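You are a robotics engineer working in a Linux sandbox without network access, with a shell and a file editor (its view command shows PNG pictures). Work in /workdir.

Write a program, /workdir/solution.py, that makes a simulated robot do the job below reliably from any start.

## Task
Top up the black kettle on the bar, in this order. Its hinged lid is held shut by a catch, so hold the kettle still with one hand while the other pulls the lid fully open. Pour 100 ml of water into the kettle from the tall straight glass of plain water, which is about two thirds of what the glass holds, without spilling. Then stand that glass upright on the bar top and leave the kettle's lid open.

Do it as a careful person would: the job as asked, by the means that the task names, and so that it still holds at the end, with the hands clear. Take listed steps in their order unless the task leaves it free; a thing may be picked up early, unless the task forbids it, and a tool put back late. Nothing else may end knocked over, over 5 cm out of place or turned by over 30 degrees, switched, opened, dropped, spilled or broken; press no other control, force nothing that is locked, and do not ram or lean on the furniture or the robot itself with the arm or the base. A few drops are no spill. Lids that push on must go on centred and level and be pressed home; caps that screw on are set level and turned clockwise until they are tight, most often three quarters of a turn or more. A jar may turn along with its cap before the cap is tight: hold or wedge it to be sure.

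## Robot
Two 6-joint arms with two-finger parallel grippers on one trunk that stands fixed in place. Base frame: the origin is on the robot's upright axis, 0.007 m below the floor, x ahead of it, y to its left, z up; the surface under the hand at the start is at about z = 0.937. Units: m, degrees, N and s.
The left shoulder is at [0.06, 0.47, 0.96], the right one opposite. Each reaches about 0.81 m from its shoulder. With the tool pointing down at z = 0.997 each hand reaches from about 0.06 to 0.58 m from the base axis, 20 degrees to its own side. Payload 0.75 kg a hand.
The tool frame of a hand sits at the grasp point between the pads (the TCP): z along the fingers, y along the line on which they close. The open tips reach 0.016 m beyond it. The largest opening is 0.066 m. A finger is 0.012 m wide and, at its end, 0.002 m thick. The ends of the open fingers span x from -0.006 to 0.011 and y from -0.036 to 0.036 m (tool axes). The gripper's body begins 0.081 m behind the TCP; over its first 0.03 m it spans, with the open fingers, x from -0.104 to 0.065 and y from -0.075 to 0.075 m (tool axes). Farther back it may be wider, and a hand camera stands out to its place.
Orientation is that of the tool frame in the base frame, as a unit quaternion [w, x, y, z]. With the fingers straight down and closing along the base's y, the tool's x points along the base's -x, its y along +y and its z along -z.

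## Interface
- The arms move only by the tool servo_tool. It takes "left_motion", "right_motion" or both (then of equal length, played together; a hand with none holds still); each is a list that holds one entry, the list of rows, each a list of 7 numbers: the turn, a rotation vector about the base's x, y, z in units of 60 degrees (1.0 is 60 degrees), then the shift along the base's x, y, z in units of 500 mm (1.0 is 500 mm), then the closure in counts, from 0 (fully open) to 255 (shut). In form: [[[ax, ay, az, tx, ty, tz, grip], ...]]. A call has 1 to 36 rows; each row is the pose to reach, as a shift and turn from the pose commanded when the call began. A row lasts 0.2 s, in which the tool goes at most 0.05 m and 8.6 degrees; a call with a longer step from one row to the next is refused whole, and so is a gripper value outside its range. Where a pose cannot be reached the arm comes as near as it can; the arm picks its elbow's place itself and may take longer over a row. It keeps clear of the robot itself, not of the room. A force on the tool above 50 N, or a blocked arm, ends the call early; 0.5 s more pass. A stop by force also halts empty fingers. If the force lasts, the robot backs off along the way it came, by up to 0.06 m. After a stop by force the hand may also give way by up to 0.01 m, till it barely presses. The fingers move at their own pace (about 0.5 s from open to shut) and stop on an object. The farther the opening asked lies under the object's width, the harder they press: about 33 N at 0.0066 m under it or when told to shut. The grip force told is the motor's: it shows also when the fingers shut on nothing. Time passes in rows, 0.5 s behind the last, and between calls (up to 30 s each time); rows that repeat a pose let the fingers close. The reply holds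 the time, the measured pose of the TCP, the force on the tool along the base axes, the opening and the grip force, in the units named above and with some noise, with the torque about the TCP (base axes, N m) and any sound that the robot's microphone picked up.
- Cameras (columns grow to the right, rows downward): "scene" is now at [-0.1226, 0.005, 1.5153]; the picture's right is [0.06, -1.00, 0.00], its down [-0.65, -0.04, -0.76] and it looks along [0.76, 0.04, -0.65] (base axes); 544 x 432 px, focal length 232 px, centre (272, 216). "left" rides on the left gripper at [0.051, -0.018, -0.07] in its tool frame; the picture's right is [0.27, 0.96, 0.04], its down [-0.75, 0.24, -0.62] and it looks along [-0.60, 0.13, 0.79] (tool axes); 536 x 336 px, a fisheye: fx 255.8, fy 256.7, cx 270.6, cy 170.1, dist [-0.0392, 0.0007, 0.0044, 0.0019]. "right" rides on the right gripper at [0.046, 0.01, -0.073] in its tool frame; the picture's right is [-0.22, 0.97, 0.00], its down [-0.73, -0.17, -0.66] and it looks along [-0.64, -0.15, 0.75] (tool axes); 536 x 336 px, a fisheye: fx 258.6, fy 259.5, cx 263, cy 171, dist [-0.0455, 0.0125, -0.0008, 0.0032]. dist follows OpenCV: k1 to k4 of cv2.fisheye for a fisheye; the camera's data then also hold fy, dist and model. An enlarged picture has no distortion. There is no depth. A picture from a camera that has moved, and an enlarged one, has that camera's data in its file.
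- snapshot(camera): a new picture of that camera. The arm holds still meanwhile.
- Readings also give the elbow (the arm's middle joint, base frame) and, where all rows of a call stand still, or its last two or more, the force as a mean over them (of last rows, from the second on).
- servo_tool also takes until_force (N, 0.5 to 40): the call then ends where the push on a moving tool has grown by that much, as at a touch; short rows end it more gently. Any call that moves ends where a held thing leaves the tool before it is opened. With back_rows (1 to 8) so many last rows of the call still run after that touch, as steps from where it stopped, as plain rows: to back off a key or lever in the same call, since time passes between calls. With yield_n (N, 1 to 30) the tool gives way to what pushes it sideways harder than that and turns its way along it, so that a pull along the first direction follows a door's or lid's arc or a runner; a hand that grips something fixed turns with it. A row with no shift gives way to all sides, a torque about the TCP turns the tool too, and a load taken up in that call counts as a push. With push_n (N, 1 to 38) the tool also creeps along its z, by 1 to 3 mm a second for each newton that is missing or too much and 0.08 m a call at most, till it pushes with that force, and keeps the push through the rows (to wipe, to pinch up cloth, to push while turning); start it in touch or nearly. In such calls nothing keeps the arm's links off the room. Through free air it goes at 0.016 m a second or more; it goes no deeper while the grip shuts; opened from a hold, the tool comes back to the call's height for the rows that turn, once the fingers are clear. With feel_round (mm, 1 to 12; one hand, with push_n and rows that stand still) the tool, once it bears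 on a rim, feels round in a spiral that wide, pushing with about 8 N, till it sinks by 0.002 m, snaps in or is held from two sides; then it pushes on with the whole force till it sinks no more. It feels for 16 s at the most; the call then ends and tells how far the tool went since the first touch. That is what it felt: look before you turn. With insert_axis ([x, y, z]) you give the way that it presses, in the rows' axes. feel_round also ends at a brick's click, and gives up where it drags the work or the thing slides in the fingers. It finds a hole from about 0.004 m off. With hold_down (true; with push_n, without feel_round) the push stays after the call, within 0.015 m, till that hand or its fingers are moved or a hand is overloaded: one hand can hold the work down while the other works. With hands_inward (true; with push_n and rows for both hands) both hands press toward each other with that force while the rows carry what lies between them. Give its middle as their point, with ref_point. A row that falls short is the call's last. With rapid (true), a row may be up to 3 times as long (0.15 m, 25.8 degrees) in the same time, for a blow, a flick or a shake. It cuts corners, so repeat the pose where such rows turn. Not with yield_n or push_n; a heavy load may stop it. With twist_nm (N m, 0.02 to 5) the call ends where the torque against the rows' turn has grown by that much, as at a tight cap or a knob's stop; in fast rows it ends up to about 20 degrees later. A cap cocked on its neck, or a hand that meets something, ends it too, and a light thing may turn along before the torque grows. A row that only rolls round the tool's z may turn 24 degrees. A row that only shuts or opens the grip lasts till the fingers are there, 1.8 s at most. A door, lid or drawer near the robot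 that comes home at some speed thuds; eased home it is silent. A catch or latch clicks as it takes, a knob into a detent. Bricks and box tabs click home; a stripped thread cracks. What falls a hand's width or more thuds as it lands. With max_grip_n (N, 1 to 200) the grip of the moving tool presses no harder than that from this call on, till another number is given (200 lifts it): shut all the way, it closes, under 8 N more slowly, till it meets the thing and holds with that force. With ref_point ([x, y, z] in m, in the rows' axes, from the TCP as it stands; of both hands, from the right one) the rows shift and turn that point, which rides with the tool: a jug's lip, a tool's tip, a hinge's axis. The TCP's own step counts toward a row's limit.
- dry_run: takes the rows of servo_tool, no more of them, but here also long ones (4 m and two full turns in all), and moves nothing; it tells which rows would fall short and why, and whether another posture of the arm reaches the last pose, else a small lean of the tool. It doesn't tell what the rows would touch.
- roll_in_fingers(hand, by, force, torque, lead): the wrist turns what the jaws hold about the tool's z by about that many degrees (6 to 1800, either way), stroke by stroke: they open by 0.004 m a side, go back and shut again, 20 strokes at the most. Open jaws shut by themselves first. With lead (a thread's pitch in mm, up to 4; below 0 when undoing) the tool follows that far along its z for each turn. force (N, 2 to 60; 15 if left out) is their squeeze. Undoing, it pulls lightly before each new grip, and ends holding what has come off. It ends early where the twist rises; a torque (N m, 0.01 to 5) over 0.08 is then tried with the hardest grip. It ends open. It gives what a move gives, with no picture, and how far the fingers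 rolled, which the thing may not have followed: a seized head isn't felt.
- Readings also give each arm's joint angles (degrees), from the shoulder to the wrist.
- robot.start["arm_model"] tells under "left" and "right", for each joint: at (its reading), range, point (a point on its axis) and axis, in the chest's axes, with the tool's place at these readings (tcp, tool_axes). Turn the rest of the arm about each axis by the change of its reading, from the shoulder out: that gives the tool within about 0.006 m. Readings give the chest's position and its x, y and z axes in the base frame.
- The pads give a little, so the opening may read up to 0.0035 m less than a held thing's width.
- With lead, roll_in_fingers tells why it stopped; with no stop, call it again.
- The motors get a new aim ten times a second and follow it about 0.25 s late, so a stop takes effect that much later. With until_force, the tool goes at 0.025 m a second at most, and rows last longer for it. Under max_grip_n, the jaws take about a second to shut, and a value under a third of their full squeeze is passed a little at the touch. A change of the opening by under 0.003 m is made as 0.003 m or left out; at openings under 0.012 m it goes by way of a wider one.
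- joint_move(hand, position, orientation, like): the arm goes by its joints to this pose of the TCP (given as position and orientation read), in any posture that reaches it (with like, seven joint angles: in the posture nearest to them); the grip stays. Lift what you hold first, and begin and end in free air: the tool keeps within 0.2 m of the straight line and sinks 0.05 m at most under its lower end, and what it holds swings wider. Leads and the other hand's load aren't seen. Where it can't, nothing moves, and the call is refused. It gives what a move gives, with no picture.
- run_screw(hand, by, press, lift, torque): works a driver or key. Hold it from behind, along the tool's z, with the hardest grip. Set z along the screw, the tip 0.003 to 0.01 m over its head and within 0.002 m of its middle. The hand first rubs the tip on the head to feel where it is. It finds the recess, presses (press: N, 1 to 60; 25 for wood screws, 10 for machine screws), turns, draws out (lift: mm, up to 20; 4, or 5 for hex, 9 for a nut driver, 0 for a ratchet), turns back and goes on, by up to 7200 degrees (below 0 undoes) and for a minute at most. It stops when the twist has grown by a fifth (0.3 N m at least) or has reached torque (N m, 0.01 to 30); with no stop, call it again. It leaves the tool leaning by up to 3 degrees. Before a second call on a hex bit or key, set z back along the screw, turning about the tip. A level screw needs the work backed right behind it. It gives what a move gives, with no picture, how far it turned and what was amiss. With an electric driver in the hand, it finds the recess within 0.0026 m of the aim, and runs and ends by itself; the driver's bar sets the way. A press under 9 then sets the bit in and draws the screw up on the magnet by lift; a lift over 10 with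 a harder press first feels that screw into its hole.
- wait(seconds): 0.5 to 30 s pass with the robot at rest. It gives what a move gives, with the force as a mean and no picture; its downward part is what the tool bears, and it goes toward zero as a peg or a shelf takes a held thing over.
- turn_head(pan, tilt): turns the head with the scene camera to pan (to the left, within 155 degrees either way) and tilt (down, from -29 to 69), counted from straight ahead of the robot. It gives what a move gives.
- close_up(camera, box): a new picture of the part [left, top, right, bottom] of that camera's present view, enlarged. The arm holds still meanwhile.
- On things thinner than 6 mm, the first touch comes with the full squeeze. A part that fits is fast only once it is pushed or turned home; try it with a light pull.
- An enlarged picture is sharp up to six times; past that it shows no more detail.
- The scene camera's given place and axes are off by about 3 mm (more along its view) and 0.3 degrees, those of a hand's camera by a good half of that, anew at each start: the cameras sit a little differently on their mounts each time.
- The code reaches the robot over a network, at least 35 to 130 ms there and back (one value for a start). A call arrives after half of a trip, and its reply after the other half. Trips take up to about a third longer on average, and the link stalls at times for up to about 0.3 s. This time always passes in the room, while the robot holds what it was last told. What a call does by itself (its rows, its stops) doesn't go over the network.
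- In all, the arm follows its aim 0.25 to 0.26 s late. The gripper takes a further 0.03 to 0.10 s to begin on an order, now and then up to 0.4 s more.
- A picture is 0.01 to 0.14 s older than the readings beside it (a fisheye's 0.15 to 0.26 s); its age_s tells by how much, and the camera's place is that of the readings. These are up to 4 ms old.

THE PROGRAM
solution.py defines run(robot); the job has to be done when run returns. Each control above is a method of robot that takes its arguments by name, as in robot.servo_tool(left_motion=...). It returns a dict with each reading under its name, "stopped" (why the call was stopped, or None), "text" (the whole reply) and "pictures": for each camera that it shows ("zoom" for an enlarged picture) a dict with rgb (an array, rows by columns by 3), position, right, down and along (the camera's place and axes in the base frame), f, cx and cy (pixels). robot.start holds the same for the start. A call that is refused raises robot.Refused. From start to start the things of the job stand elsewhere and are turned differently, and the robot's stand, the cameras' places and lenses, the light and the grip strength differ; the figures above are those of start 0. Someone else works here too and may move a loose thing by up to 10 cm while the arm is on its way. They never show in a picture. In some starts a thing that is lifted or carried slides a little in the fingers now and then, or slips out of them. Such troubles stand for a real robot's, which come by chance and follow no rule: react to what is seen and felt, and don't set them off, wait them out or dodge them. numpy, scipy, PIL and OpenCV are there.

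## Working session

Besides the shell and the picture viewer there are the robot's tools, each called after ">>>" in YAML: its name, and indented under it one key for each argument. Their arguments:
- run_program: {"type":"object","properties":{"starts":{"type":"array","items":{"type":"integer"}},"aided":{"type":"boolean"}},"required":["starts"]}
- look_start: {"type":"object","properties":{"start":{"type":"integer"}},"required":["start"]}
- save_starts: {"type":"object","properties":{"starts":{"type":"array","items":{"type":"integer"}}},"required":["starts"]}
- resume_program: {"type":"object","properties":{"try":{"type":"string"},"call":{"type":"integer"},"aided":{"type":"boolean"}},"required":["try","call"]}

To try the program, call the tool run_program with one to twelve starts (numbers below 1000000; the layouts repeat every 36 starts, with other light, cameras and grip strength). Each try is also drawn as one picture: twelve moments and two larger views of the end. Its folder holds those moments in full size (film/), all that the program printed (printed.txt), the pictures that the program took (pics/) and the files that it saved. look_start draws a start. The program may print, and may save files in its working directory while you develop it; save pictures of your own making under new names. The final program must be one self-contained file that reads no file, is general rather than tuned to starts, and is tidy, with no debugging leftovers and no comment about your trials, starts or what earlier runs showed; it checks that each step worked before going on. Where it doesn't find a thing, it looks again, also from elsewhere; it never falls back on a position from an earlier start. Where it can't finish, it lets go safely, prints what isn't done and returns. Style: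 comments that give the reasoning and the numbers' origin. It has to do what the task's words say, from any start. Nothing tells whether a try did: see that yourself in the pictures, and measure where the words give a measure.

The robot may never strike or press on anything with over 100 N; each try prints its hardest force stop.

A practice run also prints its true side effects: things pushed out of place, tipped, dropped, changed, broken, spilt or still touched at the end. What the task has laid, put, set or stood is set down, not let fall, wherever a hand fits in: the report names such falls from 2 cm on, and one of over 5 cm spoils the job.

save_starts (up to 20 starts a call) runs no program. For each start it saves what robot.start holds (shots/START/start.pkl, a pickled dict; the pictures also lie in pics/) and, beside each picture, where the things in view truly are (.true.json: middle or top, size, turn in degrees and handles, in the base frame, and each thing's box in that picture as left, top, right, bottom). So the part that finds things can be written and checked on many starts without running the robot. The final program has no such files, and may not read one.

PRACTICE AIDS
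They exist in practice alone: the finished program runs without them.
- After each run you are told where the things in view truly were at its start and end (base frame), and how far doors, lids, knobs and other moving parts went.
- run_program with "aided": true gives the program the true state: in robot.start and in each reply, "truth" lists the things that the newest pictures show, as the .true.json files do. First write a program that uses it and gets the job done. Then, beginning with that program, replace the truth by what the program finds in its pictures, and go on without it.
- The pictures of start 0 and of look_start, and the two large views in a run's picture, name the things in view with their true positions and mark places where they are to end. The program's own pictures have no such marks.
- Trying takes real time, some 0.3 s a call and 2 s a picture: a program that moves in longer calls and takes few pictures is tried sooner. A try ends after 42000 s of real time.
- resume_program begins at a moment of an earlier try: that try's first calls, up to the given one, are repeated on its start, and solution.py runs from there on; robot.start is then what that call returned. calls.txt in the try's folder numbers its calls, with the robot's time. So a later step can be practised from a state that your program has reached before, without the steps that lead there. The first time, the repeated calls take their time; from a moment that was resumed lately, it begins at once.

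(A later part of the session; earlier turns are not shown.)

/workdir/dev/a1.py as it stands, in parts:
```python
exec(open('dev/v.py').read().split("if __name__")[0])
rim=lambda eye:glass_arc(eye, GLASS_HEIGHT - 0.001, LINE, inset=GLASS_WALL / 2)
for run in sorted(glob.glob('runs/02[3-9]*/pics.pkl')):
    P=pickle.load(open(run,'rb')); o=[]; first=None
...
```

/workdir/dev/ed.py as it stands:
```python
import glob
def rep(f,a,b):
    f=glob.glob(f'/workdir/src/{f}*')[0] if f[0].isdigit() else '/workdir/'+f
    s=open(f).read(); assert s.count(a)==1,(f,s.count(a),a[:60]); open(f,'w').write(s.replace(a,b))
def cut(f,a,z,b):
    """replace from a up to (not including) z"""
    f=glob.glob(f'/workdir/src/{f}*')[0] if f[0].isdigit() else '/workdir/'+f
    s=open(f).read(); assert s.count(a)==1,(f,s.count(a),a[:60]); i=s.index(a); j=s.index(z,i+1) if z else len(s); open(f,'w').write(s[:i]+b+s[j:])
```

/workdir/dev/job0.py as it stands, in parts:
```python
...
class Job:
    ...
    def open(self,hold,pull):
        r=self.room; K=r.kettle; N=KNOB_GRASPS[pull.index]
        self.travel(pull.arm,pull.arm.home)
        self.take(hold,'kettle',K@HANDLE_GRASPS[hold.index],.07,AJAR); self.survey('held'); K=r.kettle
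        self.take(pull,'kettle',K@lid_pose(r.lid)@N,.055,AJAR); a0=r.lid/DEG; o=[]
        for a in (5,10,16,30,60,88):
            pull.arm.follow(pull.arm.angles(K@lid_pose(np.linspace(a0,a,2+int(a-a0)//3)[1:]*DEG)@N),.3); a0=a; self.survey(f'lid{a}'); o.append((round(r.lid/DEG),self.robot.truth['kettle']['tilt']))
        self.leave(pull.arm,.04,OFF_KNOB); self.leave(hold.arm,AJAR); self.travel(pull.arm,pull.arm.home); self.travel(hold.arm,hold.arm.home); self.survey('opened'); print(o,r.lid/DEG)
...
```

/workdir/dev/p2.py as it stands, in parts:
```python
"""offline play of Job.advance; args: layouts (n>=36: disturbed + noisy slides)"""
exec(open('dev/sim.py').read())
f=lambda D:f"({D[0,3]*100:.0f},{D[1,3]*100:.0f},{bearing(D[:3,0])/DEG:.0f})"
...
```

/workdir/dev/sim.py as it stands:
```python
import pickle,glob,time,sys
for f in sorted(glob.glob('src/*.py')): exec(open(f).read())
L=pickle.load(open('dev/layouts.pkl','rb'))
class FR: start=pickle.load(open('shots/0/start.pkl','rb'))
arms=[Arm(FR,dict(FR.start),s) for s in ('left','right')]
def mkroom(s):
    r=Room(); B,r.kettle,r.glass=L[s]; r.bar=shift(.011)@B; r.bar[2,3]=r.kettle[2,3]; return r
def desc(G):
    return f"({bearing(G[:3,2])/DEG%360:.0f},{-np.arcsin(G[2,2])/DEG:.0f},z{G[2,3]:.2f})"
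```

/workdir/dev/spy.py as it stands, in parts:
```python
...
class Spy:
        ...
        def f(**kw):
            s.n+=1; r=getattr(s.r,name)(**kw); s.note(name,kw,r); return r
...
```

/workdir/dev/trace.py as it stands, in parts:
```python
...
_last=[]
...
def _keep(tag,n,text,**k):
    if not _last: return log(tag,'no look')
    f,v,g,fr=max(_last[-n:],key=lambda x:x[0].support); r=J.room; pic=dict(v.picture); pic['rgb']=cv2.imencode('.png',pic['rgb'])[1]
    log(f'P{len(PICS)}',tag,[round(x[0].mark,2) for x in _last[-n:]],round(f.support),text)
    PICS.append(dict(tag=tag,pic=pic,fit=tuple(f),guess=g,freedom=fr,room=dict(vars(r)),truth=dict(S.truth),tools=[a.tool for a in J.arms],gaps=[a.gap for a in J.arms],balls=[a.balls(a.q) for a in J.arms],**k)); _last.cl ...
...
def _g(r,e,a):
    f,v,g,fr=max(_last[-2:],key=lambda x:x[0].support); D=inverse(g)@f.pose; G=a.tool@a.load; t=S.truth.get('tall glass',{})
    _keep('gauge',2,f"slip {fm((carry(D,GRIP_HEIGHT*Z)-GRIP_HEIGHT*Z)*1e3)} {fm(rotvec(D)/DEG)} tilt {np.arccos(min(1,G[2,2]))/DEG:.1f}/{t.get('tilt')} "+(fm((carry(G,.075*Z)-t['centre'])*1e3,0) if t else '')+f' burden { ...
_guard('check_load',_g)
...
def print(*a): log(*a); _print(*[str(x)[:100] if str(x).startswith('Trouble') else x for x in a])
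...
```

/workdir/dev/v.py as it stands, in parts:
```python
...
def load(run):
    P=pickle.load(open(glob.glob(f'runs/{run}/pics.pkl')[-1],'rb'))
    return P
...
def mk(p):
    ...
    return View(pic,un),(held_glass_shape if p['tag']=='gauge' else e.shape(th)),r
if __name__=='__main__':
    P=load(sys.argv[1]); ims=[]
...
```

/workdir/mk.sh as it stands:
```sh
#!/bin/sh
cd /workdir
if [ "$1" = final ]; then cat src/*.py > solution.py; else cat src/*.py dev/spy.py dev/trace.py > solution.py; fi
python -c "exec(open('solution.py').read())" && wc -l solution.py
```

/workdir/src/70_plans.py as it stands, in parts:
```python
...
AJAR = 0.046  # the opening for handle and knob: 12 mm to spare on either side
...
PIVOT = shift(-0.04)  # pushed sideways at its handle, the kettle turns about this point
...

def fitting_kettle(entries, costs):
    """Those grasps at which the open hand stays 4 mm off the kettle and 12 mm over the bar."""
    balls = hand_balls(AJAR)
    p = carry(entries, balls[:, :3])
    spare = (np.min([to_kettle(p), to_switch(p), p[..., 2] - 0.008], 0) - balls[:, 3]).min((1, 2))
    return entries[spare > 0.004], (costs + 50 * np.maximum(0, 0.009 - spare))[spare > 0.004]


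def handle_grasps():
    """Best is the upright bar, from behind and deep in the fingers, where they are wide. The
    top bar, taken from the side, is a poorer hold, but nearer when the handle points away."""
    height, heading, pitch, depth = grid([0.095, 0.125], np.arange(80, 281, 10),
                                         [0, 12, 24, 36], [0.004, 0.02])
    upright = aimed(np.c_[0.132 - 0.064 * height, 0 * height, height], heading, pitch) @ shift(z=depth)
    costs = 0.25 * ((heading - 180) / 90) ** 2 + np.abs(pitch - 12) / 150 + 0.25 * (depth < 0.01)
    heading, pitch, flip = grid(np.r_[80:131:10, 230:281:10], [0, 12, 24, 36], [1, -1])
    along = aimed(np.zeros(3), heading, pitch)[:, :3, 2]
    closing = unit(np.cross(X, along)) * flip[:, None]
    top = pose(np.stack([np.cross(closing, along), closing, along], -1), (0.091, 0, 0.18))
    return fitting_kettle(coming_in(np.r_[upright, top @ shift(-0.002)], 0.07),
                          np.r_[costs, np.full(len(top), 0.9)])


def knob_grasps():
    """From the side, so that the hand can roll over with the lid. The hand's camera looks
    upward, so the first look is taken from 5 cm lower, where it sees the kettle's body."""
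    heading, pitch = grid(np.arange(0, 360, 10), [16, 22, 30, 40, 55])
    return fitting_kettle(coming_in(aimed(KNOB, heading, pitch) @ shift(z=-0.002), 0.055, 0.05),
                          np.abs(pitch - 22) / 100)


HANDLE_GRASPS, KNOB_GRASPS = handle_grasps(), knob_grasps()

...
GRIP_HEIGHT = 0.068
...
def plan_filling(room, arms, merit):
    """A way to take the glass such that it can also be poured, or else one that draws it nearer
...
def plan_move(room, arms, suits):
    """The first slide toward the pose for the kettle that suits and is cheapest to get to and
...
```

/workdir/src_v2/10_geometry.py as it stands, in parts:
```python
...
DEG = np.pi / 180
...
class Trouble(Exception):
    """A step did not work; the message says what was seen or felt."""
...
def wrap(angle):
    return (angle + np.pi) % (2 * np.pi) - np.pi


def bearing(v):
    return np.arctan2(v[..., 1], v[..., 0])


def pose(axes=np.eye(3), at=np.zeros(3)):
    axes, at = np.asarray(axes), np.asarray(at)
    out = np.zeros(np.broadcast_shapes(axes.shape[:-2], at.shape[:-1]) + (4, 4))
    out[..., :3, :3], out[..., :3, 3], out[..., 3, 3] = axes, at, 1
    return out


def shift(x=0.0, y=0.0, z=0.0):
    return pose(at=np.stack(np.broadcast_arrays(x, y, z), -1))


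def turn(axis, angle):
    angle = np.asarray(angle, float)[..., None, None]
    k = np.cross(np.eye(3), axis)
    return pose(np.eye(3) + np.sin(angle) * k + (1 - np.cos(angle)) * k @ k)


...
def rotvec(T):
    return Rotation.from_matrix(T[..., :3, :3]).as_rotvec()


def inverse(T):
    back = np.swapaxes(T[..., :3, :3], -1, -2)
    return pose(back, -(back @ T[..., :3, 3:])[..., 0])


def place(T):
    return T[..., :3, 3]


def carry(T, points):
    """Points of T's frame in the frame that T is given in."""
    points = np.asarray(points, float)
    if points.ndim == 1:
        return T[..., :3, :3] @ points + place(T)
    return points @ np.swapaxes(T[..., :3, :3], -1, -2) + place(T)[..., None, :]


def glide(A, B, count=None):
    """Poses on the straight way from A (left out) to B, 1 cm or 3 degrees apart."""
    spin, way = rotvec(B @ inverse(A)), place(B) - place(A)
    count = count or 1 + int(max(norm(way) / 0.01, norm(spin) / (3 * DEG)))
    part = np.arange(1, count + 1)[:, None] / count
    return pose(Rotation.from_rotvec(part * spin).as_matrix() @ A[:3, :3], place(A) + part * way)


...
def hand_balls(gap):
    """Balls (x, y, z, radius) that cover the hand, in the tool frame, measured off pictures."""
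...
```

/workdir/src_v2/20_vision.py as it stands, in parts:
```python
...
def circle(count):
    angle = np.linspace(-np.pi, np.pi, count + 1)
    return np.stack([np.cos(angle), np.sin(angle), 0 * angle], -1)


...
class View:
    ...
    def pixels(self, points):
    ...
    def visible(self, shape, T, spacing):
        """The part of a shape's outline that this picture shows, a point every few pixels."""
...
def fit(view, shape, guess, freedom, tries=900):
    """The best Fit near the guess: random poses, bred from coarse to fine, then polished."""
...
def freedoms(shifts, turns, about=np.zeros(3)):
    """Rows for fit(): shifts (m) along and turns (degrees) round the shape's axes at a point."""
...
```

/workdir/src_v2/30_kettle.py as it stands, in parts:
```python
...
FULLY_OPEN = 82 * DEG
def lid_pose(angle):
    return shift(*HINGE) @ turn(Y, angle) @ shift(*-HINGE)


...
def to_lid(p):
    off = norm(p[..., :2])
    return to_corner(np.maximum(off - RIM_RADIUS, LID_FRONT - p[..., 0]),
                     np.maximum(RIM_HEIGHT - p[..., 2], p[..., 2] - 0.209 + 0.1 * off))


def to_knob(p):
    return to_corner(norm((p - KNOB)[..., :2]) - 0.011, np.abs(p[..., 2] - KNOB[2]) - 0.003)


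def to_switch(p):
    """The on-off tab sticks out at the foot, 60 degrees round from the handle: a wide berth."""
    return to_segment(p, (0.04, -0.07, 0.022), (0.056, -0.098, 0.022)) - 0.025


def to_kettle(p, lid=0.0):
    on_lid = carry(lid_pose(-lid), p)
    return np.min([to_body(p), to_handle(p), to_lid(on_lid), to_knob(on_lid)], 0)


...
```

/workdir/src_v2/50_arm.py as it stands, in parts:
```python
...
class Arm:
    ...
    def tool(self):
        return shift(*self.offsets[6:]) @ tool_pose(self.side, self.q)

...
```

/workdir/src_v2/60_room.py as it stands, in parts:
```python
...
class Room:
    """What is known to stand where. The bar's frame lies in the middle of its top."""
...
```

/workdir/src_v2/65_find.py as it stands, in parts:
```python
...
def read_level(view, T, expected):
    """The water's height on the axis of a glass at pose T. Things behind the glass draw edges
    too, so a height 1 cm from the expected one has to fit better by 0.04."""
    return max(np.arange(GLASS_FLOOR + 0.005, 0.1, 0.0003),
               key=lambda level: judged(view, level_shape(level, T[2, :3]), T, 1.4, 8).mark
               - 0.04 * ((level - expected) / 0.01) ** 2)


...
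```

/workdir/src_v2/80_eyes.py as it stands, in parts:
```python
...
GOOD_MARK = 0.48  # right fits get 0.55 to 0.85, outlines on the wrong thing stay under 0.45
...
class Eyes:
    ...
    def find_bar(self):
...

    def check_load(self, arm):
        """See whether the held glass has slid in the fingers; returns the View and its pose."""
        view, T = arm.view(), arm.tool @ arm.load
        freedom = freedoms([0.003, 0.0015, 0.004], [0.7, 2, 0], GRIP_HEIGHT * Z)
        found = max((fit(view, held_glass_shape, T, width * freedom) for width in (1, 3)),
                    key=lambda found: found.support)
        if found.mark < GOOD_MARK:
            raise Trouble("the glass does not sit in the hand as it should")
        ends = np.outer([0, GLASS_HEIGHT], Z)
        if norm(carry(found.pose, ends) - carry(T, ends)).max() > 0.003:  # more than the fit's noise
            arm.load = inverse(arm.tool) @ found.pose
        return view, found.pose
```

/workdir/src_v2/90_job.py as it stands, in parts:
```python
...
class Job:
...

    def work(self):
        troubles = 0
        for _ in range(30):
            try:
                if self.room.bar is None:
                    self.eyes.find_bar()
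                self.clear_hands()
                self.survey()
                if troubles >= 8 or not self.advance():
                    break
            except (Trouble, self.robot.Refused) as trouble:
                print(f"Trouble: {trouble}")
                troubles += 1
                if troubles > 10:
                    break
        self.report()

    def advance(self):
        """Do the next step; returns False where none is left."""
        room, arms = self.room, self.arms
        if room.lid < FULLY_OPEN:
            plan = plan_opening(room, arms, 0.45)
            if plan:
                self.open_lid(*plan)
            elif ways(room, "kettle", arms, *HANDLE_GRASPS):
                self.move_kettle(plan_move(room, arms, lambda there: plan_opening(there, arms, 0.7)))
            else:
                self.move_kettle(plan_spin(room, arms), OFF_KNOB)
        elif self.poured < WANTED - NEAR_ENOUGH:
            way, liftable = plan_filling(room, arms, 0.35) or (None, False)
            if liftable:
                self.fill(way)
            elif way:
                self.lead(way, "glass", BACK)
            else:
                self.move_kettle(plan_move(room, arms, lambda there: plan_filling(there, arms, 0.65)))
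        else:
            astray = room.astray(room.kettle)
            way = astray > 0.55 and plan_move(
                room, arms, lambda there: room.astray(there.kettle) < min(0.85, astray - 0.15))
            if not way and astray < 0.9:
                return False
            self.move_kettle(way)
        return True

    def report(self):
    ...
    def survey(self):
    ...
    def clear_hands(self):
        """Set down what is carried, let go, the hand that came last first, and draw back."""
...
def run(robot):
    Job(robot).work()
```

```bash
cd /workdir && cat > dev/a2.py <<'E'
exec(open('dev/v.py').read().split("if __name__")[0])
import re
def one(run):
    P=pickle.load(open(run,'rb')); o=[]; cur=None; L=[]
    for i,p in enumerate(P):
        if p['tag']=='gauge':
            v,sh,r=mk(p); T=p['guess'] if cur is None else v.camera@cur
            fits=[fit(v,sh,T,freedoms(s*np.array([.003,.0015,.004]),t*np.array([.7,2,0]),GRIP_HEIGHT*Z)) for s,t in SET]
            k=int(np.argmax([f.mark-h for f,h in zip(fits,H)])); f=fits[k]; cur=inverse(v.camera)@f.pose; D=inverse(T)@f.pose
            o.append(f"{k}:{(carry(D,GRIP_HEIGHT*Z)[2]-GRIP_HEIGHT)*1e3:.1f},{rotvec(D)[1]/DEG:.1f}")
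            if p.get('level'): L.append(read_level(v,f.pose,min(p['level'],[.072,.051,.034,.034,.034][len(L)]))*1e3)
    if L:
        a,b=map(float,re.findall(r'scene \[(\S+) (\S+)\]',open(run.replace('pics.pkl','printed.txt')).read())[0])
        return f"{run[5:16]} {' '.join(o)} | {np.round(L,1)} hand {2.7*(L[0]-L[-1]):.0f} scene {2.63*(a-b):.0f}"
SET=eval(sys.argv[1]); H=eval(sys.argv[2])
import multiprocessing as mp
for x in mp.Pool(2).imap(one,sorted(glob.glob(sys.argv[3] if len(sys.argv)>3 else 'runs/02[3-9]*/pics.pkl'))):
    if x: print(x)
E
OMP_NUM_THREADS=1 python dev/a2.py '[(.08,.7),(1,1),(3,3)]' '[0,.03,.05]'
```

```text
023_start23 1:0.4,-1.2 0:0.0,-0.3 0:0.1,-0.2 0:0.0,0.2 0:0.1,0.0 0:-0.0,-0.0 0:-0.0,0.3 | [71.3 53.6 35.3] hand 97 scene 95
023_start35 1:3.1,-0.5 0:0.0,0.1 0:-0.1,-0.2 0:0.0,0.0 0:-0.2,0.5 0:-0.1,0.1 1:-0.2,0.6 0:0.1,0.4 1:-0.5,-0.9 1:-3.9,-1.5 0:-0.1,-0.3 1:-2.3,-1.0 0:0.0,-0.2 0:0.0,0.1 1:-2.6,5.4 | [69.8 49.4 32.3] hand 101 scene 103
026_start1/ 1:2.1,-1.2 0:-0.2,-0.2 0:-0.1,-0.7 0:-0.1,0.6 0:-0.2,-0.2 0:-0.1,-0.0 1:-0.6,0.6 | [70.7 52.7 35.3] hand 96 scene 98
026_start24 0:0.0,-0.6 0:0.0,-0.2 0:-0.0,-0.3 0:0.2,0.3 0:-0.0,-0.4 0:0.2,0.6 0:0.2,0.1 | [70.1 50.3 34.4] hand 96 scene 101
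026_start5/ 1:3.2,0.4 0:-0.1,-0.1 0:0.0,-0.3 0:-0.0,0.4 0:0.0,-0.2 0:-0.1,0.2 0:0.0,0.1 | [69.8 42.2 31.4] hand 104 scene 104
026_start9/ 1:3.9,-0.4 1:-7.5,-2.7 0:-0.1,-0.4 0:-0.2,0.3 1:-4.2,-2.2 0:0.2,0.7 0:0.2,0.3 | [70.1 49.1 35. ] hand 95 scene 101
028_start1/ 1:0.1,-1.0 0:0.0,0.1 0:0.1,-0.4 0:-0.0,0.3 0:0.0,-0.5 1:2.8,0.6 1:-2.9,0.0 | [70.4 54.5 32.3] hand 103 scene 93
028_start15 1:1.2,0.2 0:-0.1,-0.4 0:-0.2,-0.3 0:-0.1,0.1 0:-0.1,-0.3 0:-0.1,0.2 0:-0.1,-0.2 | [69.5 52.4 33.5] hand 97 scene 93
028_start20 1:3.4,-1.1 1:-1.1,-0.6 0:0.1,0.0 0:0.0,0.0 0:0.1,0.1 0:0.0,0.1 0:0.0,0.2 | [71.3 52.7 35.3] hand 97 scene 97
028_start30 0:0.1,-0.7 1:-0.1,-2.3 0:-0.0,-0.2 0:0.1,0.2 0:-0.1,-0.4 1:-0.6,-1.0 1:-2.4,1.5 | [71.6 54.8 26.3] hand 122 scene 116
```

```bash
cd /workdir && cat > dev/a3.py <<'E'
exec(open('dev/v.py').read().split("if __name__")[0])
ims=[]
for a in sys.argv[1:]:
    run,i=a.split(':'); p=load(run)[int(i)]; v,sh,r=mk(p); T=p['fit'][0]
    im=v.picture['rgb'].copy()
    for u in v.pixels(carry(T,v.visible(sh,T,14)[:,:3])): cv2.circle(im,tuple(np.int32(u.round())),1,(255,0,0),-1)
    ims.append(im[:,110:480])
cv2.imwrite('pics/a.png',np.vstack([np.hstack(ims[i:i+3]) for i in range(0,len(ims),3)])[...,::-1])
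E
python dev/a3.py 026_start9:51 026_start9:52 026_start9:58 023_start35:54 023_start35:57 028_start1:39
```

```text
(no output)
```

View /workdir/pics/a.png

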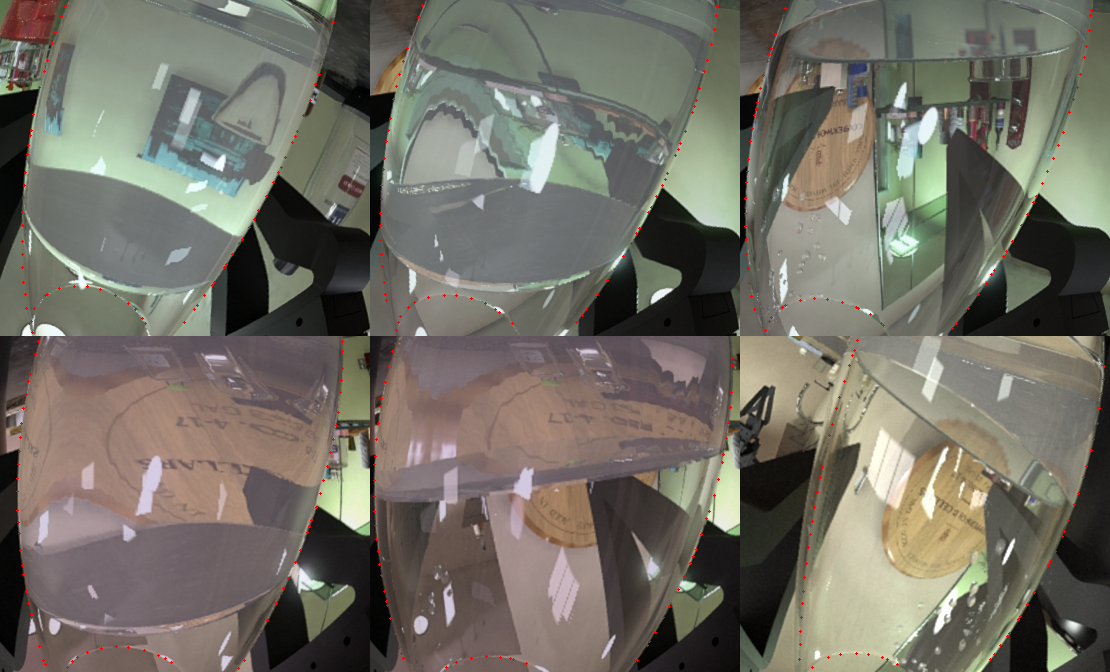

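```bash
cd /workdir && sed -i 's/freedoms(s\*np.array(\[.003,.0015,.004\]),t\*np.array(\[.7,2,0\]),GRIP_HEIGHT\*Z)) for s,t in SET/freedoms([.003*t,.0015,s],[.7,2.5*t,0],GRIP_HEIGHT*Z)) for s,t in SET/' dev/a2.py && OMP_NUM_THREADS=1 python dev/a2.py '[(0,1),(.004,1),(.012,2.5)]' '[0,.04,.06]'
```

```text
023_start23 0:-0.0,-1.2 0:0.0,-0.4 0:0.0,-0.2 0:0.0,0.2 0:0.0,-0.0 0:0.0,0.1 0:0.0,0.5 | [71.6 54.2 35.3] hand 98 scene 95
023_start35 0:-0.0,-1.1 0:0.0,0.5 0:0.0,-0.6 0:0.0,0.3 0:0.0,0.1 0:0.1,0.3 0:0.1,1.2 0:0.1,0.2 0:0.1,-1.0 0:0.1,-0.9 0:0.1,-0.3 1:-4.1,-1.2 0:0.1,-0.4 0:0.1,0.1 1:-3.7,5.2 | [67.7 48.8 31.1] hand 99 scene 103
026_start1/ 0:-0.0,-1.0 0:-0.0,-0.9 0:-0.0,-0.4 0:-0.0,0.5 0:-0.0,-0.2 0:-0.0,0.2 0:-0.0,0.9 | [72.5 54.5 36.8] hand 96 scene 98
026_start24 0:-0.0,-0.6 0:0.0,-0.2 0:0.0,-0.3 0:0.0,0.3 0:0.1,-0.4 0:0.1,0.1 0:0.1,0.5 | [70.4 50.6 34.7] hand 96 scene 101
026_start5/ 1:3.3,0.5 0:-0.0,-0.1 0:-0.0,-0.3 0:-0.0,0.3 0:-0.0,-0.4 0:-0.1,-0.2 0:-0.1,0.7 | [69.5 42.2 30.5] hand 105 scene 104
026_start9/ 1:4.0,-0.3 1:-7.2,-2.5 0:-0.0,-0.5 0:-0.0,0.5 0:-0.0,-1.0 0:-0.0,0.6 0:-0.0,-0.2 | [69.5 48.5 30.2] hand 106 scene 101
028_start1/ 0:-0.0,-1.1 0:-0.0,0.1 0:-0.0,-0.6 0:-0.0,0.5 0:-0.0,-0.6 0:-0.0,0.3 0:-0.0,0.2 | [70.4 54.8 35.3] hand 95 scene 93
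028_start15 0:-0.0,-0.2 0:-0.0,-0.3 0:-0.0,-0.3 0:-0.0,0.2 0:-0.0,-0.4 0:-0.0,0.3 0:-0.0,0.5 | [70.4 53.3 34.4] hand 97 scene 93
028_start20 1:3.4,-1.1 0:-0.0,-0.3 0:-0.0,0.0 0:-0.0,-0.0 0:-0.0,0.1 0:-0.0,0.1 0:-0.0,0.3 | [70.4 51.8 34.4] hand 97 scene 97
028_start30 0:-0.0,-0.7 0:-0.1,-2.3 0:-0.0,-0.3 0:-0.0,0.1 0:-0.0,-0.2 0:-0.0,-0.9 0:-0.1,2.0 | [71.6 55.1 26. ] hand 123 scene 116
```

```bash
cd /workdir && python - <<'E'
exec(open('dev/ed.py').read())
cut('80','    def check_load(self, arm):',None,'''    def check_load(self, arm):
        """See how the held glass sits in the fingers; returns the View and the glass's pose.

        It often swings by a degree or two. That it has slid along its axis shows only at the
        faint rim, and a millimetre is worth 3 ml, so a slide has to fit clearly better.
        """
        view, T, fits = arm.view(), arm.tool @ arm.load, []
        for slide, swing, handicap in (0, 2.5, 0), (0.004, 3, 0.04), (0.012, 6, 0.06):
            freedom = freedoms([0.0012 * swing, 0.001, slide], [swing / 8, swing, 0], GRIP_HEIGHT * Z)
            fits.append((fit(view, held_glass_shape, T, freedom), handicap))
        found, _ = max(fits, key=lambda pair: pair[0].mark - pair[1])
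        if found.mark < GOOD_MARK:
            raise Trouble("the glass does not sit in the hand as it should")
        arm.load = inverse(arm.tool) @ found.pose
        return view, found.pose


''')
rep('70','def fitting_kettle(entries, costs):','def fitting_kettle(entries, costs, lid=0.0):')
rep('70','np.min([to_kettle(p), to_switch(p), p[..., 2] - 0.008], 0)','np.min([to_kettle(p, lid), to_switch(p), p[..., 2] - 0.008], 0)')
rep('70','def handle_grasps():','def handle_grasps(lid):')
rep('70','np.r_[costs, np.full(len(top), 0.9)])','np.r_[costs, np.full(len(top), 0.9)], lid)')
rep('70','HANDLE_GRASPS, KNOB_GRASPS = handle_grasps(), knob_grasps()','HANDLE_GRASPS, KNOB_GRASPS = {lid: handle_grasps(lid) for lid in (0.0, FULLY_OPEN)}, knob_grasps()')
import re
for f in ('src/70_plans.py','src/90_job.py'):
    s=open(f).read(); s=re.sub(r'(?<!\n)HANDLE_GRASPS','HANDLE_GRASPS[room.lid]',s); open(f,'w').write(s)
exec(open('dev/sim.py').read())
for lid in HANDLE_GRASPS:
    e,c=HANDLE_GRASPS[lid]; b=hand_balls(AJAR); t=e[e[:,3,2,3]>.16]
    print(len(e),[desc(x[3])[:-7]+f"{x[3][0,0]:+.0f} {1e3*(np.minimum(to_lid(carry(lid_pose(-FULLY_OPEN),carry(x,b[:,:3]))),to_knob(carry(lid_pose(-FULLY_OPEN),carry(x,b[:,:3]))))-b[:,3]).min():.0f}" for x in t])
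E
```

```text
380 ['(80,12+1 -9', '(80,24+1 -8', '(80,36+1 -8', '(90,-0-1 4', '(90,-0+1 4', '(90,12-1 1', '(90,12+1 1', '(90,24-1 0', '(90,24+1 0', '(90,36-1 -1', '(90,36+1 -0', '(100,-0-1 13', '(100,-0+1 11', '(100,12-1 10', '(100,12+1 10', '(100,24-1 6', '(100,24+1 9', '(100,36-1 -10', '(100,36+1 8', '(110,-0-1 17', '(110,-0+1 17', '(110,12-1 18', '(110,12+1 17', '(110,24-1 10', '(110,24+1 16', '(110,36-1 -8', '(110,36+1 14', '(120,12-1 16', '(120,12+1 16', '(120,24-1 17', '(120,24+1 18', '(120,36-1 2', '(120,36+1 17', '(130,12+1 15', '(130,24-1 17', '(130,24+1 17', '(130,36-1 13', '(130,36+1 21', '(230,12+1 15', '(230,24-1 17', '(230,24+1 17', '(230,36-1 13', '(230,36+1 21', '(240,12-1 16', '(240,12+1 16', '(240,24-1 17', '(240,24+1 18', '(240,36-1 2', '(240,36+1 17', '(250,-0-1 17', '(250,-0+1 17', '(250,12-1 18', '(250,12+1 17', '(250,24-1 10', '(250,24+1 16', '(250,36-1 -8', '(250,36+1 14', '(260,-0-1 13', '(260,-0+1 11', '(260,12-1 10', '(260,12+1 10', '(260,24-1 6', '(260,24+1 9', '(260,36-1 -10', '(260,36+1 8', '(270,-0-1 4', '(270,-0+1 4', '(270,12-1 1', '(270,12+1 1', '(270,24-1 0', '(270,24+1 0', '(270,36-1 -1', '(270,36+1 -0', '(280,12+1 -9', '(280,24+1 -8', '(280,36+1 -8']
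352 ['(100,-0-1 13', '(100,-0+1 11', '(100,12-1 10', '(100,12+1 10', '(100,24-1 6', '(100,24+1 9', '(100,36+1 8', '(110,-0-1 17', '(110,-0+1 17', '(110,12-1 18', '(110,12+1 17', '(110,24-1 10', '(110,24+1 16', '(110,36+1 14', '(120,12-1 16', '(120,12+1 16', '(120,24-1 17', '(120,24+1 18', '(120,36+1 17', '(130,12+1 15', '(130,24-1 17', '(130,24+1 17', '(130,36-1 13', '(130,36+1 21', '(230,12+1 15', '(230,24-1 17', '(230,24+1 17', '(230,36-1 13', '(230,36+1 21', '(240,12-1 16', '(240,12+1 16', '(240,24-1 17', '(240,24+1 18', '(240,36+1 17', '(250,-0-1 17', '(250,-0+1 17', '(250,12-1 18', '(250,12+1 17', '(250,24-1 10', '(250,24+1 16', '(250,36+1 14', '(260,-0-1 13', '(260,-0+1 11', '(260,12-1 10', '(260,12+1 10', '(260,24-1 6', '(260,24+1 9', '(260,36+1 8']
```

```bash
cd /workdir && cat > dev/a4.py <<'E'
exec(open('dev/sim.py').read())
P=pickle.load(open('runs/028_start15/pics.pkl','rb'))
def sim(r,way,rho,w0=.04):
    H=shift(.125); P=way.poses[3:-2]@inverse(way.poses[3])@H; P=np.concatenate([P[:1]]+[glide(A,B,6) for A,B in zip(P,P[1:])]); yaw=0
    for A,B in zip(P,P[1:]):
        u=(place(B)-place(A))@turn(Z,yaw)[:3,:3]; w=np.linspace(rotvec(B@inverse(A))[2],u[1]/(.125+w0),60); vy=u[1]-.125*w
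        yaw+=w[np.argmax(np.abs(vy-w0*w)<=rho*np.sqrt(u[0]**2+vy**2+.125*w0*w*w)+1e-9)]
    return round(wrap(yaw-bearing(P[-1][:3,0]))/DEG)
for i in (10,17,21):
    r=Room(); vars(r).update(P[i]['room'])
    way=plan_move(r, arms, lambda there: plan_filling(there, arms, 0.65))
    D=way.poses[3:-2]@inverse(way.poses[3])@PIVOT
    print(desc(way.poses[3]),' '.join(f"({d[0,3]*1e3+40:.0f},{d[1,3]*1e3:.0f},{bearing(d[:3,0])/DEG:.0f})" for d in D))
    print([[sim(r,way,rho,w0) for rho in (0,.2,.4)] for w0 in (.04,.02,0.001)])
E
OMP_NUM_THREADS=1 python dev/a4.py; grep -A32 'LEAD kettle left (220' runs/028_start15/log.txt | grep '^  #' | head -12 | tail -8| cut -c1-100
```

```text
(220,-0,z0.10) (0,0,-0) (33,-3,-13) (64,-32,-28) (95,-61,-43) (126,-90,-58) (126,-90,-73) (126,-90,-88)
[[-3, -2, 0], [-11, -6, -1], [-20, -15, -10]]
(260,12,z0.12) (0,-0,0) (2,-10,19) (2,-10,34) (-30,-68,34) (-55,-85,19)
[[-21, -11, -2], [-19, -10, -2], [-16, -7, 4]]
(250,12,z0.09) (0,-0,0) (27,-17,-8)
[[-5, -3, 0], [-6, -4, -2], [-8, -6, -3]]
  #70 l t146.6 [0.331 0.011 1.024] F [-3 15 2] gap 0.0655 0.2  
  #73 l t149.7 [0.332 0.011 1.024] F [-2 11 3] gap 0.0457 0.1  
  #74 l t151.7 [0.401 0.004 1.022] F [-6 16 2] gap 0.0457 0.1  
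  #75 l t152.9 [0.401 0.003 1.022] F [-4 1 3] gap 0.0169 20.0  
  #76 l t160.7 [0.467 0.131 1.026] F [-14 6 2] gap 0.0158 20.3  
  #77 l t168.4 [0.574 0.154 1.028] F [-20 6 1] gap 0.0155 20.1  
  #78 l t170.0 [0.585 0.142 1.028] F [-24 8 1] gap 0.0151 20.4  
  #79 l t171.2 [0.586 0.141 1.027] F [-23 5 1] gap 0.0464 0.0  
```

```bash
cd /workdir && python - <<'E'
exec(open('dev/ed.py').read())
cut('90','    def work(self):','    def advance(self):','''    def work(self):
        patience = 40  # a job takes 3 to 10 steps; when it runs out, the hands still get clear
        while patience > -10:
            try:
                if self.room.bar is None:
                    self.eyes.find_bar()
                self.clear_hands()
                self.survey()
                if patience <= 0 or not self.advance():
                    break
                patience -= 1
            except (Trouble, self.robot.Refused) as trouble:
                print(f"Trouble: {trouble}")
                patience -= 3
        self.report()

''')
rep('dev/trace.py',"max(_last[-2:],key=lambda x:x[0].support); D=inverse(g)@f.pose;","_last[-1]; D=inverse(g)@a.tool@a.load; _last[:]=[(x[0]._replace(support=float(r is not None and x[0].pose is r[1])),*x[1:]) for x in _last];")
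rep('dev/trace.py',"_keep('gauge',2,","_keep('gauge',3,")
E
./mk.sh; export OMP_NUM_THREADS=1; time python dev/p2.py 'range(36)'; python dev/p2.py '[15,20,30,1]'
```

```text
1785 solution.py
33 r(-1,0,-45)0.9 O Pl r(1,1,44)1.0 0.1 5s err0 sp193 edge64
[ 0  0  0  1  7 10 10  4  2  2]
15 O l(8,-13,-90)0.9 l(-0,-2,-31)0.2 Gl(-18,8,-0)0.6 Pl Gl(-2,12,-0)0.9 l(-0,2,29)0.0 l(-8,-3,60)0.6 l(-8,2,28)1.0 0.1 14s 
20 l(-3,1,75)0.5 O l(1,-4,-60)0.8 l(-3,1,-44)0.6 Pl l(4,1,31)0.2 0.1 8s 
30 l(-2,3,60)0.1 l(-4,0,31)0.9 O l(4,-1,-64)0.6 l(-0,-2,-32)0.1 Pl l(3,-0,-1)0.1 0.6 12s 
1 l(-1,2,30)-0.4 O r(3,6,105)0.8 r(-5,-7,74)0.9 Pl r(7,-4,-91)0.9 r(-6,4,-91)0.8 l(0,-1,-14)0.8 0.5 8s 
[0 0 0 0 0 0 1 1 1 1]
real	2m10.811s
user	4m12.501s
sys	0m0.891s
```

>>> run_program:
  starts: [30,12,22,2,18,33]
  aided: true

```text
start 30: the program ran to its end; ended at 1483 s after 794 calls; force stops 8, the hardest at 50 N; side effects: spilled 16 ml or g; highball is still touched; something was spilt; picture: runs/029_start30/film.png
truly, at the start (base frame, m): kettle middle [0.523, 0.033, 1.035], turned 33.0 degrees; kettle lid middle [0.499, 0.019, 1.135], turned to -0.0 degrees (shut 0.0, open 82.0); tall glass middle [0.549, 0.245, 1.012], turned 46.0 degrees; bar top top [0.686, 0.189, 0.937], turned -91.0 degrees; light switch rocker middle [0.533, -0.567, 1.3], turned to 7.0 degrees (shut -7.0, open 7.0); plug middle [0.466, -0.805, 0.933], turned -91.0 degrees
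truly, at the end (base frame, m): kettle middle [0.457, -0.038, 1.035], turned -101.0 degrees; kettle lid middle [0.453, -0.059, 1.193], turned to 81.8 degrees (shut 0.0, open 82.0); tall glass middle [0.634, 0.225, 1.013], turned 34.0 degrees; bar top top [0.686, 0.189, 0.937], turned -91.0 degrees; mixing glass middle [0.847, 0.296, 1.011], turned -46.0 degrees; bar spoon middle [0.916, 0.046, 0.945], turned 164.0 degrees; footed glass middle [0.906, 0.477, 0.995], turned -68.0 degrees; light switch rocker middle [0.533, -0.567, 1.3], turned to 7.0 degrees (shut -7.0, open 7.0); julep strainer middle [0.897, -0.052, 0.948], turned -84.0 degrees; top left bar cupboard drawer middle [0.567, 0.493, 0.784], slid to 0.0 (shut 0.0, open 0.455); kettle switch middle [0.357, -0.042, 0.959], turned to 0.0 degrees (shut 0.0, open 14.0); right bar cupboard drawer middle [0.552, -0.107, 0.784], slid to 0.0 (shut 0.0, open 0.455)
truly, parts that move: kettle lid turns from 0 (shut) to 82 (open) degrees: -0 at the start, -0 to 82 on the way, 81.8 at the end; light switch rocker turns from -7 (shut) to 7 (open) degrees: 7 at the start, 7 to 7 on the way, 7 at the end; kettle switch turns from 0 (shut) to 14 (open) degrees: -0 at the start, -0 to -0 on the way, 0 at the end; right bar cupboard drawer slides from 0 (shut) to 455 (open) mm: 0 at the start, 0 to 0 on the way, 0 at the end; gift box lid turns from 0 (shut) to 170 (open) degrees: -0 at the start, -0 to -0 on the way, -0 at the end; top left bar cupboard drawer slides from 0 (shut) to 455 (open) mm: 0 at the start, 0 to 0 on the way, 0 at the end; second left bar cupboard drawer slides from 0 (shut) to 455 (open) mm: 0 at the start, 0 to 0 on the way, 0 at the end
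Trouble: stopped in row 2 (right hand): the force on the tool passed its limit at 50 N (the readings
Trouble: stopped in row 2 (right hand): the force on the tool passed its limit at 50 N (the readings
Trouble: stopped in row 2 (right hand): the force on the tool passed its limit at 50 N (the readings
Trouble: stopped in row 2 (right hand): the force on the tool passed its limit at 50 N (the readings
Trouble: stopped in row 2 (right hand): the force on the tool passed its limit at 50 N (the readings
Trouble: stopped in row 2 (right hand): the force on the tool passed its limit at 50 N (the readings
Trouble: stopped in row 2 (right hand): the held thing left the tool; the commanded pose is now the 
Trouble: stopped in row 2 (right hand): the force on the tool passed its limit at 50 N (the readings
Trouble: the glass does not sit in the hand as it should
Trouble: the glass does not come to stand
Trouble: the glass does not come to stand
Trouble: the glass does not come to stand
Trouble: the glass does not come to stand
Trouble: the glass does not come to stand
Trouble: the glass does not come to stand
Not done: 83 ml are poured, not 100; the glass is not seen to stand on the bar; the kettle is not in its place.
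l60 l35 O O O O O O O O O l73 r61 Pl [72.5 79.4 44.0 41.6] scene [72.8 41.6]

start 12: the program ran to its end; ended at 1084 s after 519 calls; force stops 3, the hardest at 50 N; side effects: kettle was pushed out of place; picture: runs/029_start12/film.png
truly, at the start (base frame, m): kettle middle [0.58, -0.147, 1.021], turned -96.0 degrees; kettle lid middle [0.584, -0.119, 1.122], turned to -0.0 degrees (shut 0.0, open 82.0); tall glass middle [0.572, 0.075, 0.998], turned -114.0 degrees; bar top top [0.74, 0.001, 0.923], turned -84.0 degrees; kettle switch middle [0.482, -0.16, 0.945], turned to -0.0 degrees (shut 0.0, open 14.0)
truly, at the end (base frame, m): kettle middle [0.537, -0.129, 1.021], turned -140.0 degrees; kettle lid middle [0.558, -0.111, 1.122], turned to -0.0 degrees (shut 0.0, open 82.0); tall glass middle [0.572, 0.075, 0.998], turned -114.0 degrees; bar top top [0.74, 0.001, 0.923], turned -84.0 degrees
truly, parts that move: kettle lid turns from 0 (shut) to 82 (open) degrees: -0 at the start, -0 to 0.1 on the way, -0 at the end; kettle switch turns from 0 (shut) to 14 (open) degrees: -0 at the start, -0 to -0 on the way, 0 at the end; right bar cupboard drawer slides from 0 (shut) to 455 (open) mm: 0 at the start, 0 to 0 on the way, 0 at the end; gift box lid turns from 0 (shut) to 170 (open) degrees: -0 at the start, -0 to -0 on the way, -0 at the end; top left bar cupboard drawer slides from 0 (shut) to 455 (open) mm: 0 at the start, 0 to 0 on the way, 0 at the end; light switch rocker turns from -7 (shut) to 7 (open) degrees: 7 at the start, 7 to 7 on the way, 7 at the end
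Trouble: stopped in row 3 (right hand): the force on the tool passed its limit at 50 N (the readings
Trouble: stopped in row 4 (right hand): the force on the tool passed its limit at 50 N (the readings
Trouble: the left fingers shut to 0 mm at the kettle
Trouble: row 1 steps farther than a row can; nothing moved
Trouble: row 1 steps farther than a row can; nothing moved
Trouble: row 1 steps farther than a row can; nothing moved
Trouble: stopped in row 7 (right hand): the force on the tool passed its limit at 50 N (the readings
Trouble: the left fingers shut to 0 mm at the kettle
Trouble: row 1 steps farther than a row can; nothing moved
Trouble: the left fingers shut to 0 mm at the kettle
Trouble: row 1 steps farther than a row can; nothing moved
Not done: the lid is not open; 0 ml are poured, not 100; the kettle is not in its place.
r-60 O O O r-12 O r-18 O O r-20 O r-16 O r-20 O r-14 O r-18 O [] scene [72.5]

start 22: the program ran to its end; ended at 265 s after 106 calls; force stops 0; side effects: kettle was pushed out of place; picture: runs/029_start22/film.png
truly, at the start (base frame, m): kettle middle [0.519, -0.524, 1.026], turned 93.0 degrees; kettle lid middle [0.52, -0.552, 1.127], turned to -0.0 degrees (shut 0.0, open 82.0); tall glass middle [0.706, -0.3, 1.003], turned 133.0 degrees; bar top top [0.642, -0.464, 0.928], turned -95.0 degrees; kettle switch middle [0.614, -0.495, 0.95], turned to -0.0 degrees (shut 0.0, open 14.0)
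truly, at the end (base frame, m): kettle middle [0.391, -0.309, 1.026], turned 116.0 degrees; kettle lid middle [0.381, -0.29, 1.184], turned to 81.9 degrees (shut 0.0, open 82.0); tall glass middle [0.706, -0.3, 1.003], turned 133.0 degrees; bar top top [0.642, -0.464, 0.928], turned -95.0 degrees; kettle switch middle [0.467, -0.246, 0.95], turned to 0.0 degrees (shut 0.0, open 14.0)
truly, parts that move: kettle lid turns from 0 (shut) to 82 (open) degrees: -0 at the start, -0 to 82 on the way, 81.9 at the end; kettle switch turns from 0 (shut) to 14 (open) degrees: -0 at the start, -0 to -0 on the way, 0 at the end; top left bar cupboard drawer slides from 0 (shut) to 455 (open) mm: 0 at the start, 0 to 0 on the way, 0 at the end; right bar cupboard drawer slides from 0 (shut) to 455 (open) mm: 0 at the start, 0 to 0 on the way, 0 at the end; second left bar cupboard drawer slides from 0 (shut) to 455 (open) mm: 0 at the start, 0 to 0 on the way, 0 at the end
Trouble: the right arm has no free way
Trouble: the right arm has no free way
Trouble: the right arm has no free way
Trouble: the right arm has no free way
Trouble: the right arm has no free way
Trouble: the right arm has no free way
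Trouble: the right arm has no free way
Trouble: the right arm has no free way
Trouble: the right arm has no free way
Trouble: the right arm has no free way
Trouble: the right arm has no free way
Trouble: the right arm has no free way
Trouble: the right arm has no free way
Not done: 0 ml are poured, not 100; the kettle is not in its place.
r30 O Gr Gr Gr Gr Gr Gr Gr Gr Gr Gr Gr Gr Gr [] scene [73.4]

start 2: the program ran to its end; ended at 433 s after 193 calls; force stops 0; side effects: kettle was pushed out of place; picture: runs/029_start2/film.png
truly, at the start (base frame, m): kettle middle [0.554, -0.169, 1.033], turned -1.0 degrees; kettle lid middle [0.526, -0.168, 1.134], turned to -0.0 degrees (shut 0.0, open 82.0); tall glass middle [0.701, 0.122, 1.01], turned -41.0 degrees
truly, at the end (base frame, m): kettle middle [0.528, -0.008, 1.033], turned -96.0 degrees; kettle lid middle [0.526, -0.03, 1.191], turned to 81.9 degrees (shut 0.0, open 82.0); tall glass middle [0.701, 0.122, 1.01], turned -41.0 degrees; bar top top [0.758, -0.159, 0.935], turned -92.0 degrees; kettle switch middle [0.429, -0.021, 0.957], turned to 0.0 degrees (shut 0.0, open 14.0); right bar cupboard drawer middle [0.619, -0.454, 0.783], slid to 0.0 (shut 0.0, open 0.455); top left bar cupboard drawer middle [0.643, 0.146, 0.783], slid to 0.0 (shut 0.0, open 0.455)
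truly, parts that move: kettle lid turns from 0 (shut) to 82 (open) degrees: -0 at the start, -0 to 82 on the way, 81.9 at the end; gift box lid turns from 0 (shut) to 170 (open) degrees: -0 at the start, -0 to -0 on the way, -0 at the end; right bar cupboard drawer slides from 0 (shut) to 455 (open) mm: 0 at the start, 0 to 0 on the way, 0 at the end; kettle switch turns from 0 (shut) to 14 (open) degrees: -0 at the start, -0 to -0 on the way, 0 at the end; top left bar cupboard drawer slides from 0 (shut) to 455 (open) mm: 0 at the start, 0 to 0 on the way, 0 at the end; light switch rocker turns from -7 (shut) to 7 (open) degrees: 7 at the start, 7 to 7 on the way, 7 at the end
Trouble: the right arm has no free way
Trouble: the right arm has no free way
Trouble: the right arm has no free way
Trouble: the right arm has no free way
Trouble: the right arm has no free way
Trouble: the right arm has no free way
Trouble: the right arm has no free way
Trouble: the right arm has no free way
Trouble: the right arm has no free way
Trouble: the right arm has no free way
Trouble: the right arm has no free way
Trouble: the right arm has no free way
Trouble: the right arm has no free way
Trouble: the right arm has no free way
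Trouble: the right arm has no free way
Not done: 0 ml are poured, not 100; the kettle is not in its place.
r-105 r-29 O O r92 [] scene [72.8]

start 18: the program ran to its end; ended at 462 s after 196 calls; force stops 0; side effects: none; picture: runs/029_start18/film.png
truly, at the start (base frame, m): kettle middle [0.573, -0.18, 1.022], turned -77.0 degrees; kettle lid middle [0.567, -0.153, 1.123], turned to -0.0 degrees (shut 0.0, open 82.0); tall glass middle [0.693, 0.313, 0.999], turned -83.0 degrees; bar top top [0.781, 0.019, 0.924], turned -96.0 degrees; kettle switch middle [0.484, -0.225, 0.946], turned to -0.0 degrees (shut 0.0, open 14.0); light switch rocker middle [0.573, -0.724, 1.287], turned to 7.0 degrees (shut -7.0, open 7.0)
truly, at the end (base frame, m): kettle middle [0.579, -0.18, 1.022], turned -77.0 degrees; kettle lid middle [0.585, -0.201, 1.181], turned to 81.9 degrees (shut 0.0, open 82.0); tall glass middle [0.694, 0.313, 0.999], turned -83.0 degrees; bar top top [0.781, 0.019, 0.924], turned -96.0 degrees; kettle switch middle [0.491, -0.225, 0.946], turned to 0.0 degrees (shut 0.0, open 14.0)
truly, parts that move: kettle lid turns from 0 (shut) to 82 (open) degrees: -0 at the start, -0 to 82 on the way, 81.9 at the end; kettle switch turns from 0 (shut) to 14 (open) degrees: -0 at the start, -0 to -0 on the way, 0 at the end; light switch rocker turns from -7 (shut) to 7 (open) degrees: 7 at the start, 7 to 7 on the way, 7 at the end; right bar cupboard drawer slides from 0 (shut) to 455 (open) mm: 0 at the start, 0 to 0 on the way, 0 at the end; gift box lid turns from 0 (shut) to 170 (open) degrees: -0 at the start, -0 to -0 on the way, -0 at the end; top left bar cupboard drawer slides from 0 (shut) to 455 (open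) mm: 0 at the start, 0 to 0 on the way, 0 at the end; second left bar cupboard drawer slides from 0 (shut) to 455 (open) mm: 0 at the start, 0 to 0 on the way, 0 at the end
Done: about 97 ml poured.
r-75 O r94 Pl r-11 [71.6 53.3 35.6] scene [73.4 36.5]

start 33: the program ran to its end; ended at 133 s after 34 calls; force stops 0; side effects: none; picture: runs/029_start33/film.png
truly, at the start (base frame, m): kettle middle [0.34, -0.052, 1.02], turned -76.0 degrees; kettle lid middle [0.334, -0.025, 1.121], turned to -0.0 degrees (shut 0.0, open 82.0); tall glass middle [0.575, 0.16, 0.997], turned 127.0 degrees; bar top top [0.638, 0.115, 0.922], turned -94.0 degrees; light switch rocker middle [0.456, -0.635, 1.285], turned to 7.0 degrees (shut -7.0, open 7.0); hip flask cap middle [0.682, -0.349, 1.015], turned -99.0 degrees; kettle switch middle [0.252, -0.099, 0.944], turned to -0.0 degrees (shut 0.0, open 14.0); round hip flask middle [0.682, -0.349, 0.97], turned -99.0 degrees
truly, at the end (base frame, m): kettle middle [0.34, -0.052, 1.02], turned -76.0 degrees; kettle lid middle [0.334, -0.025, 1.121], turned to -0.0 degrees (shut 0.0, open 82.0); tall glass middle [0.575, 0.16, 0.997], turned 127.0 degrees; bar top top [0.638, 0.115, 0.922], turned -94.0 degrees; light switch rocker middle [0.456, -0.635, 1.285], turned to 7.0 degrees (shut -7.0, open 7.0); kettle switch middle [0.252, -0.099, 0.944], turned to -0.0 degrees (shut 0.0, open 14.0)
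truly, parts that move: kettle lid turns from 0 (shut) to 82 (open) degrees: -0 at the start, -0 to -0 on the way, -0 at the end; light switch rocker turns from -7 (shut) to 7 (open) degrees: 7 at the start, 7 to 7 on the way, 7 at the end; kettle switch turns from 0 (shut) to 14 (open) degrees: -0 at the start, -0 to -0 on the way, -0 at the end
Trouble: the right arm has no free way
Trouble: the right arm has no free way
Trouble: the right arm has no free way
Trouble: the right arm has no free way
Trouble: the right arm has no free way
Trouble: the right arm has no free way
Trouble: the right arm has no free way
Trouble: the right arm has no free way
Trouble: the right arm has no free way
Trouble: the right arm has no free way
Trouble: the right arm has no free way
Trouble: the right arm has no free way
Trouble: the right arm has no free way
Trouble: the right arm has no free way
Not done: the lid is not open; 0 ml are poured, not 100.
r-45 r-45 r-45 r-45 r-45 r-45 r-45 r-45 r-45 r-45 r-45 r-45 r-45 r-45 [] scene [71.9]
```

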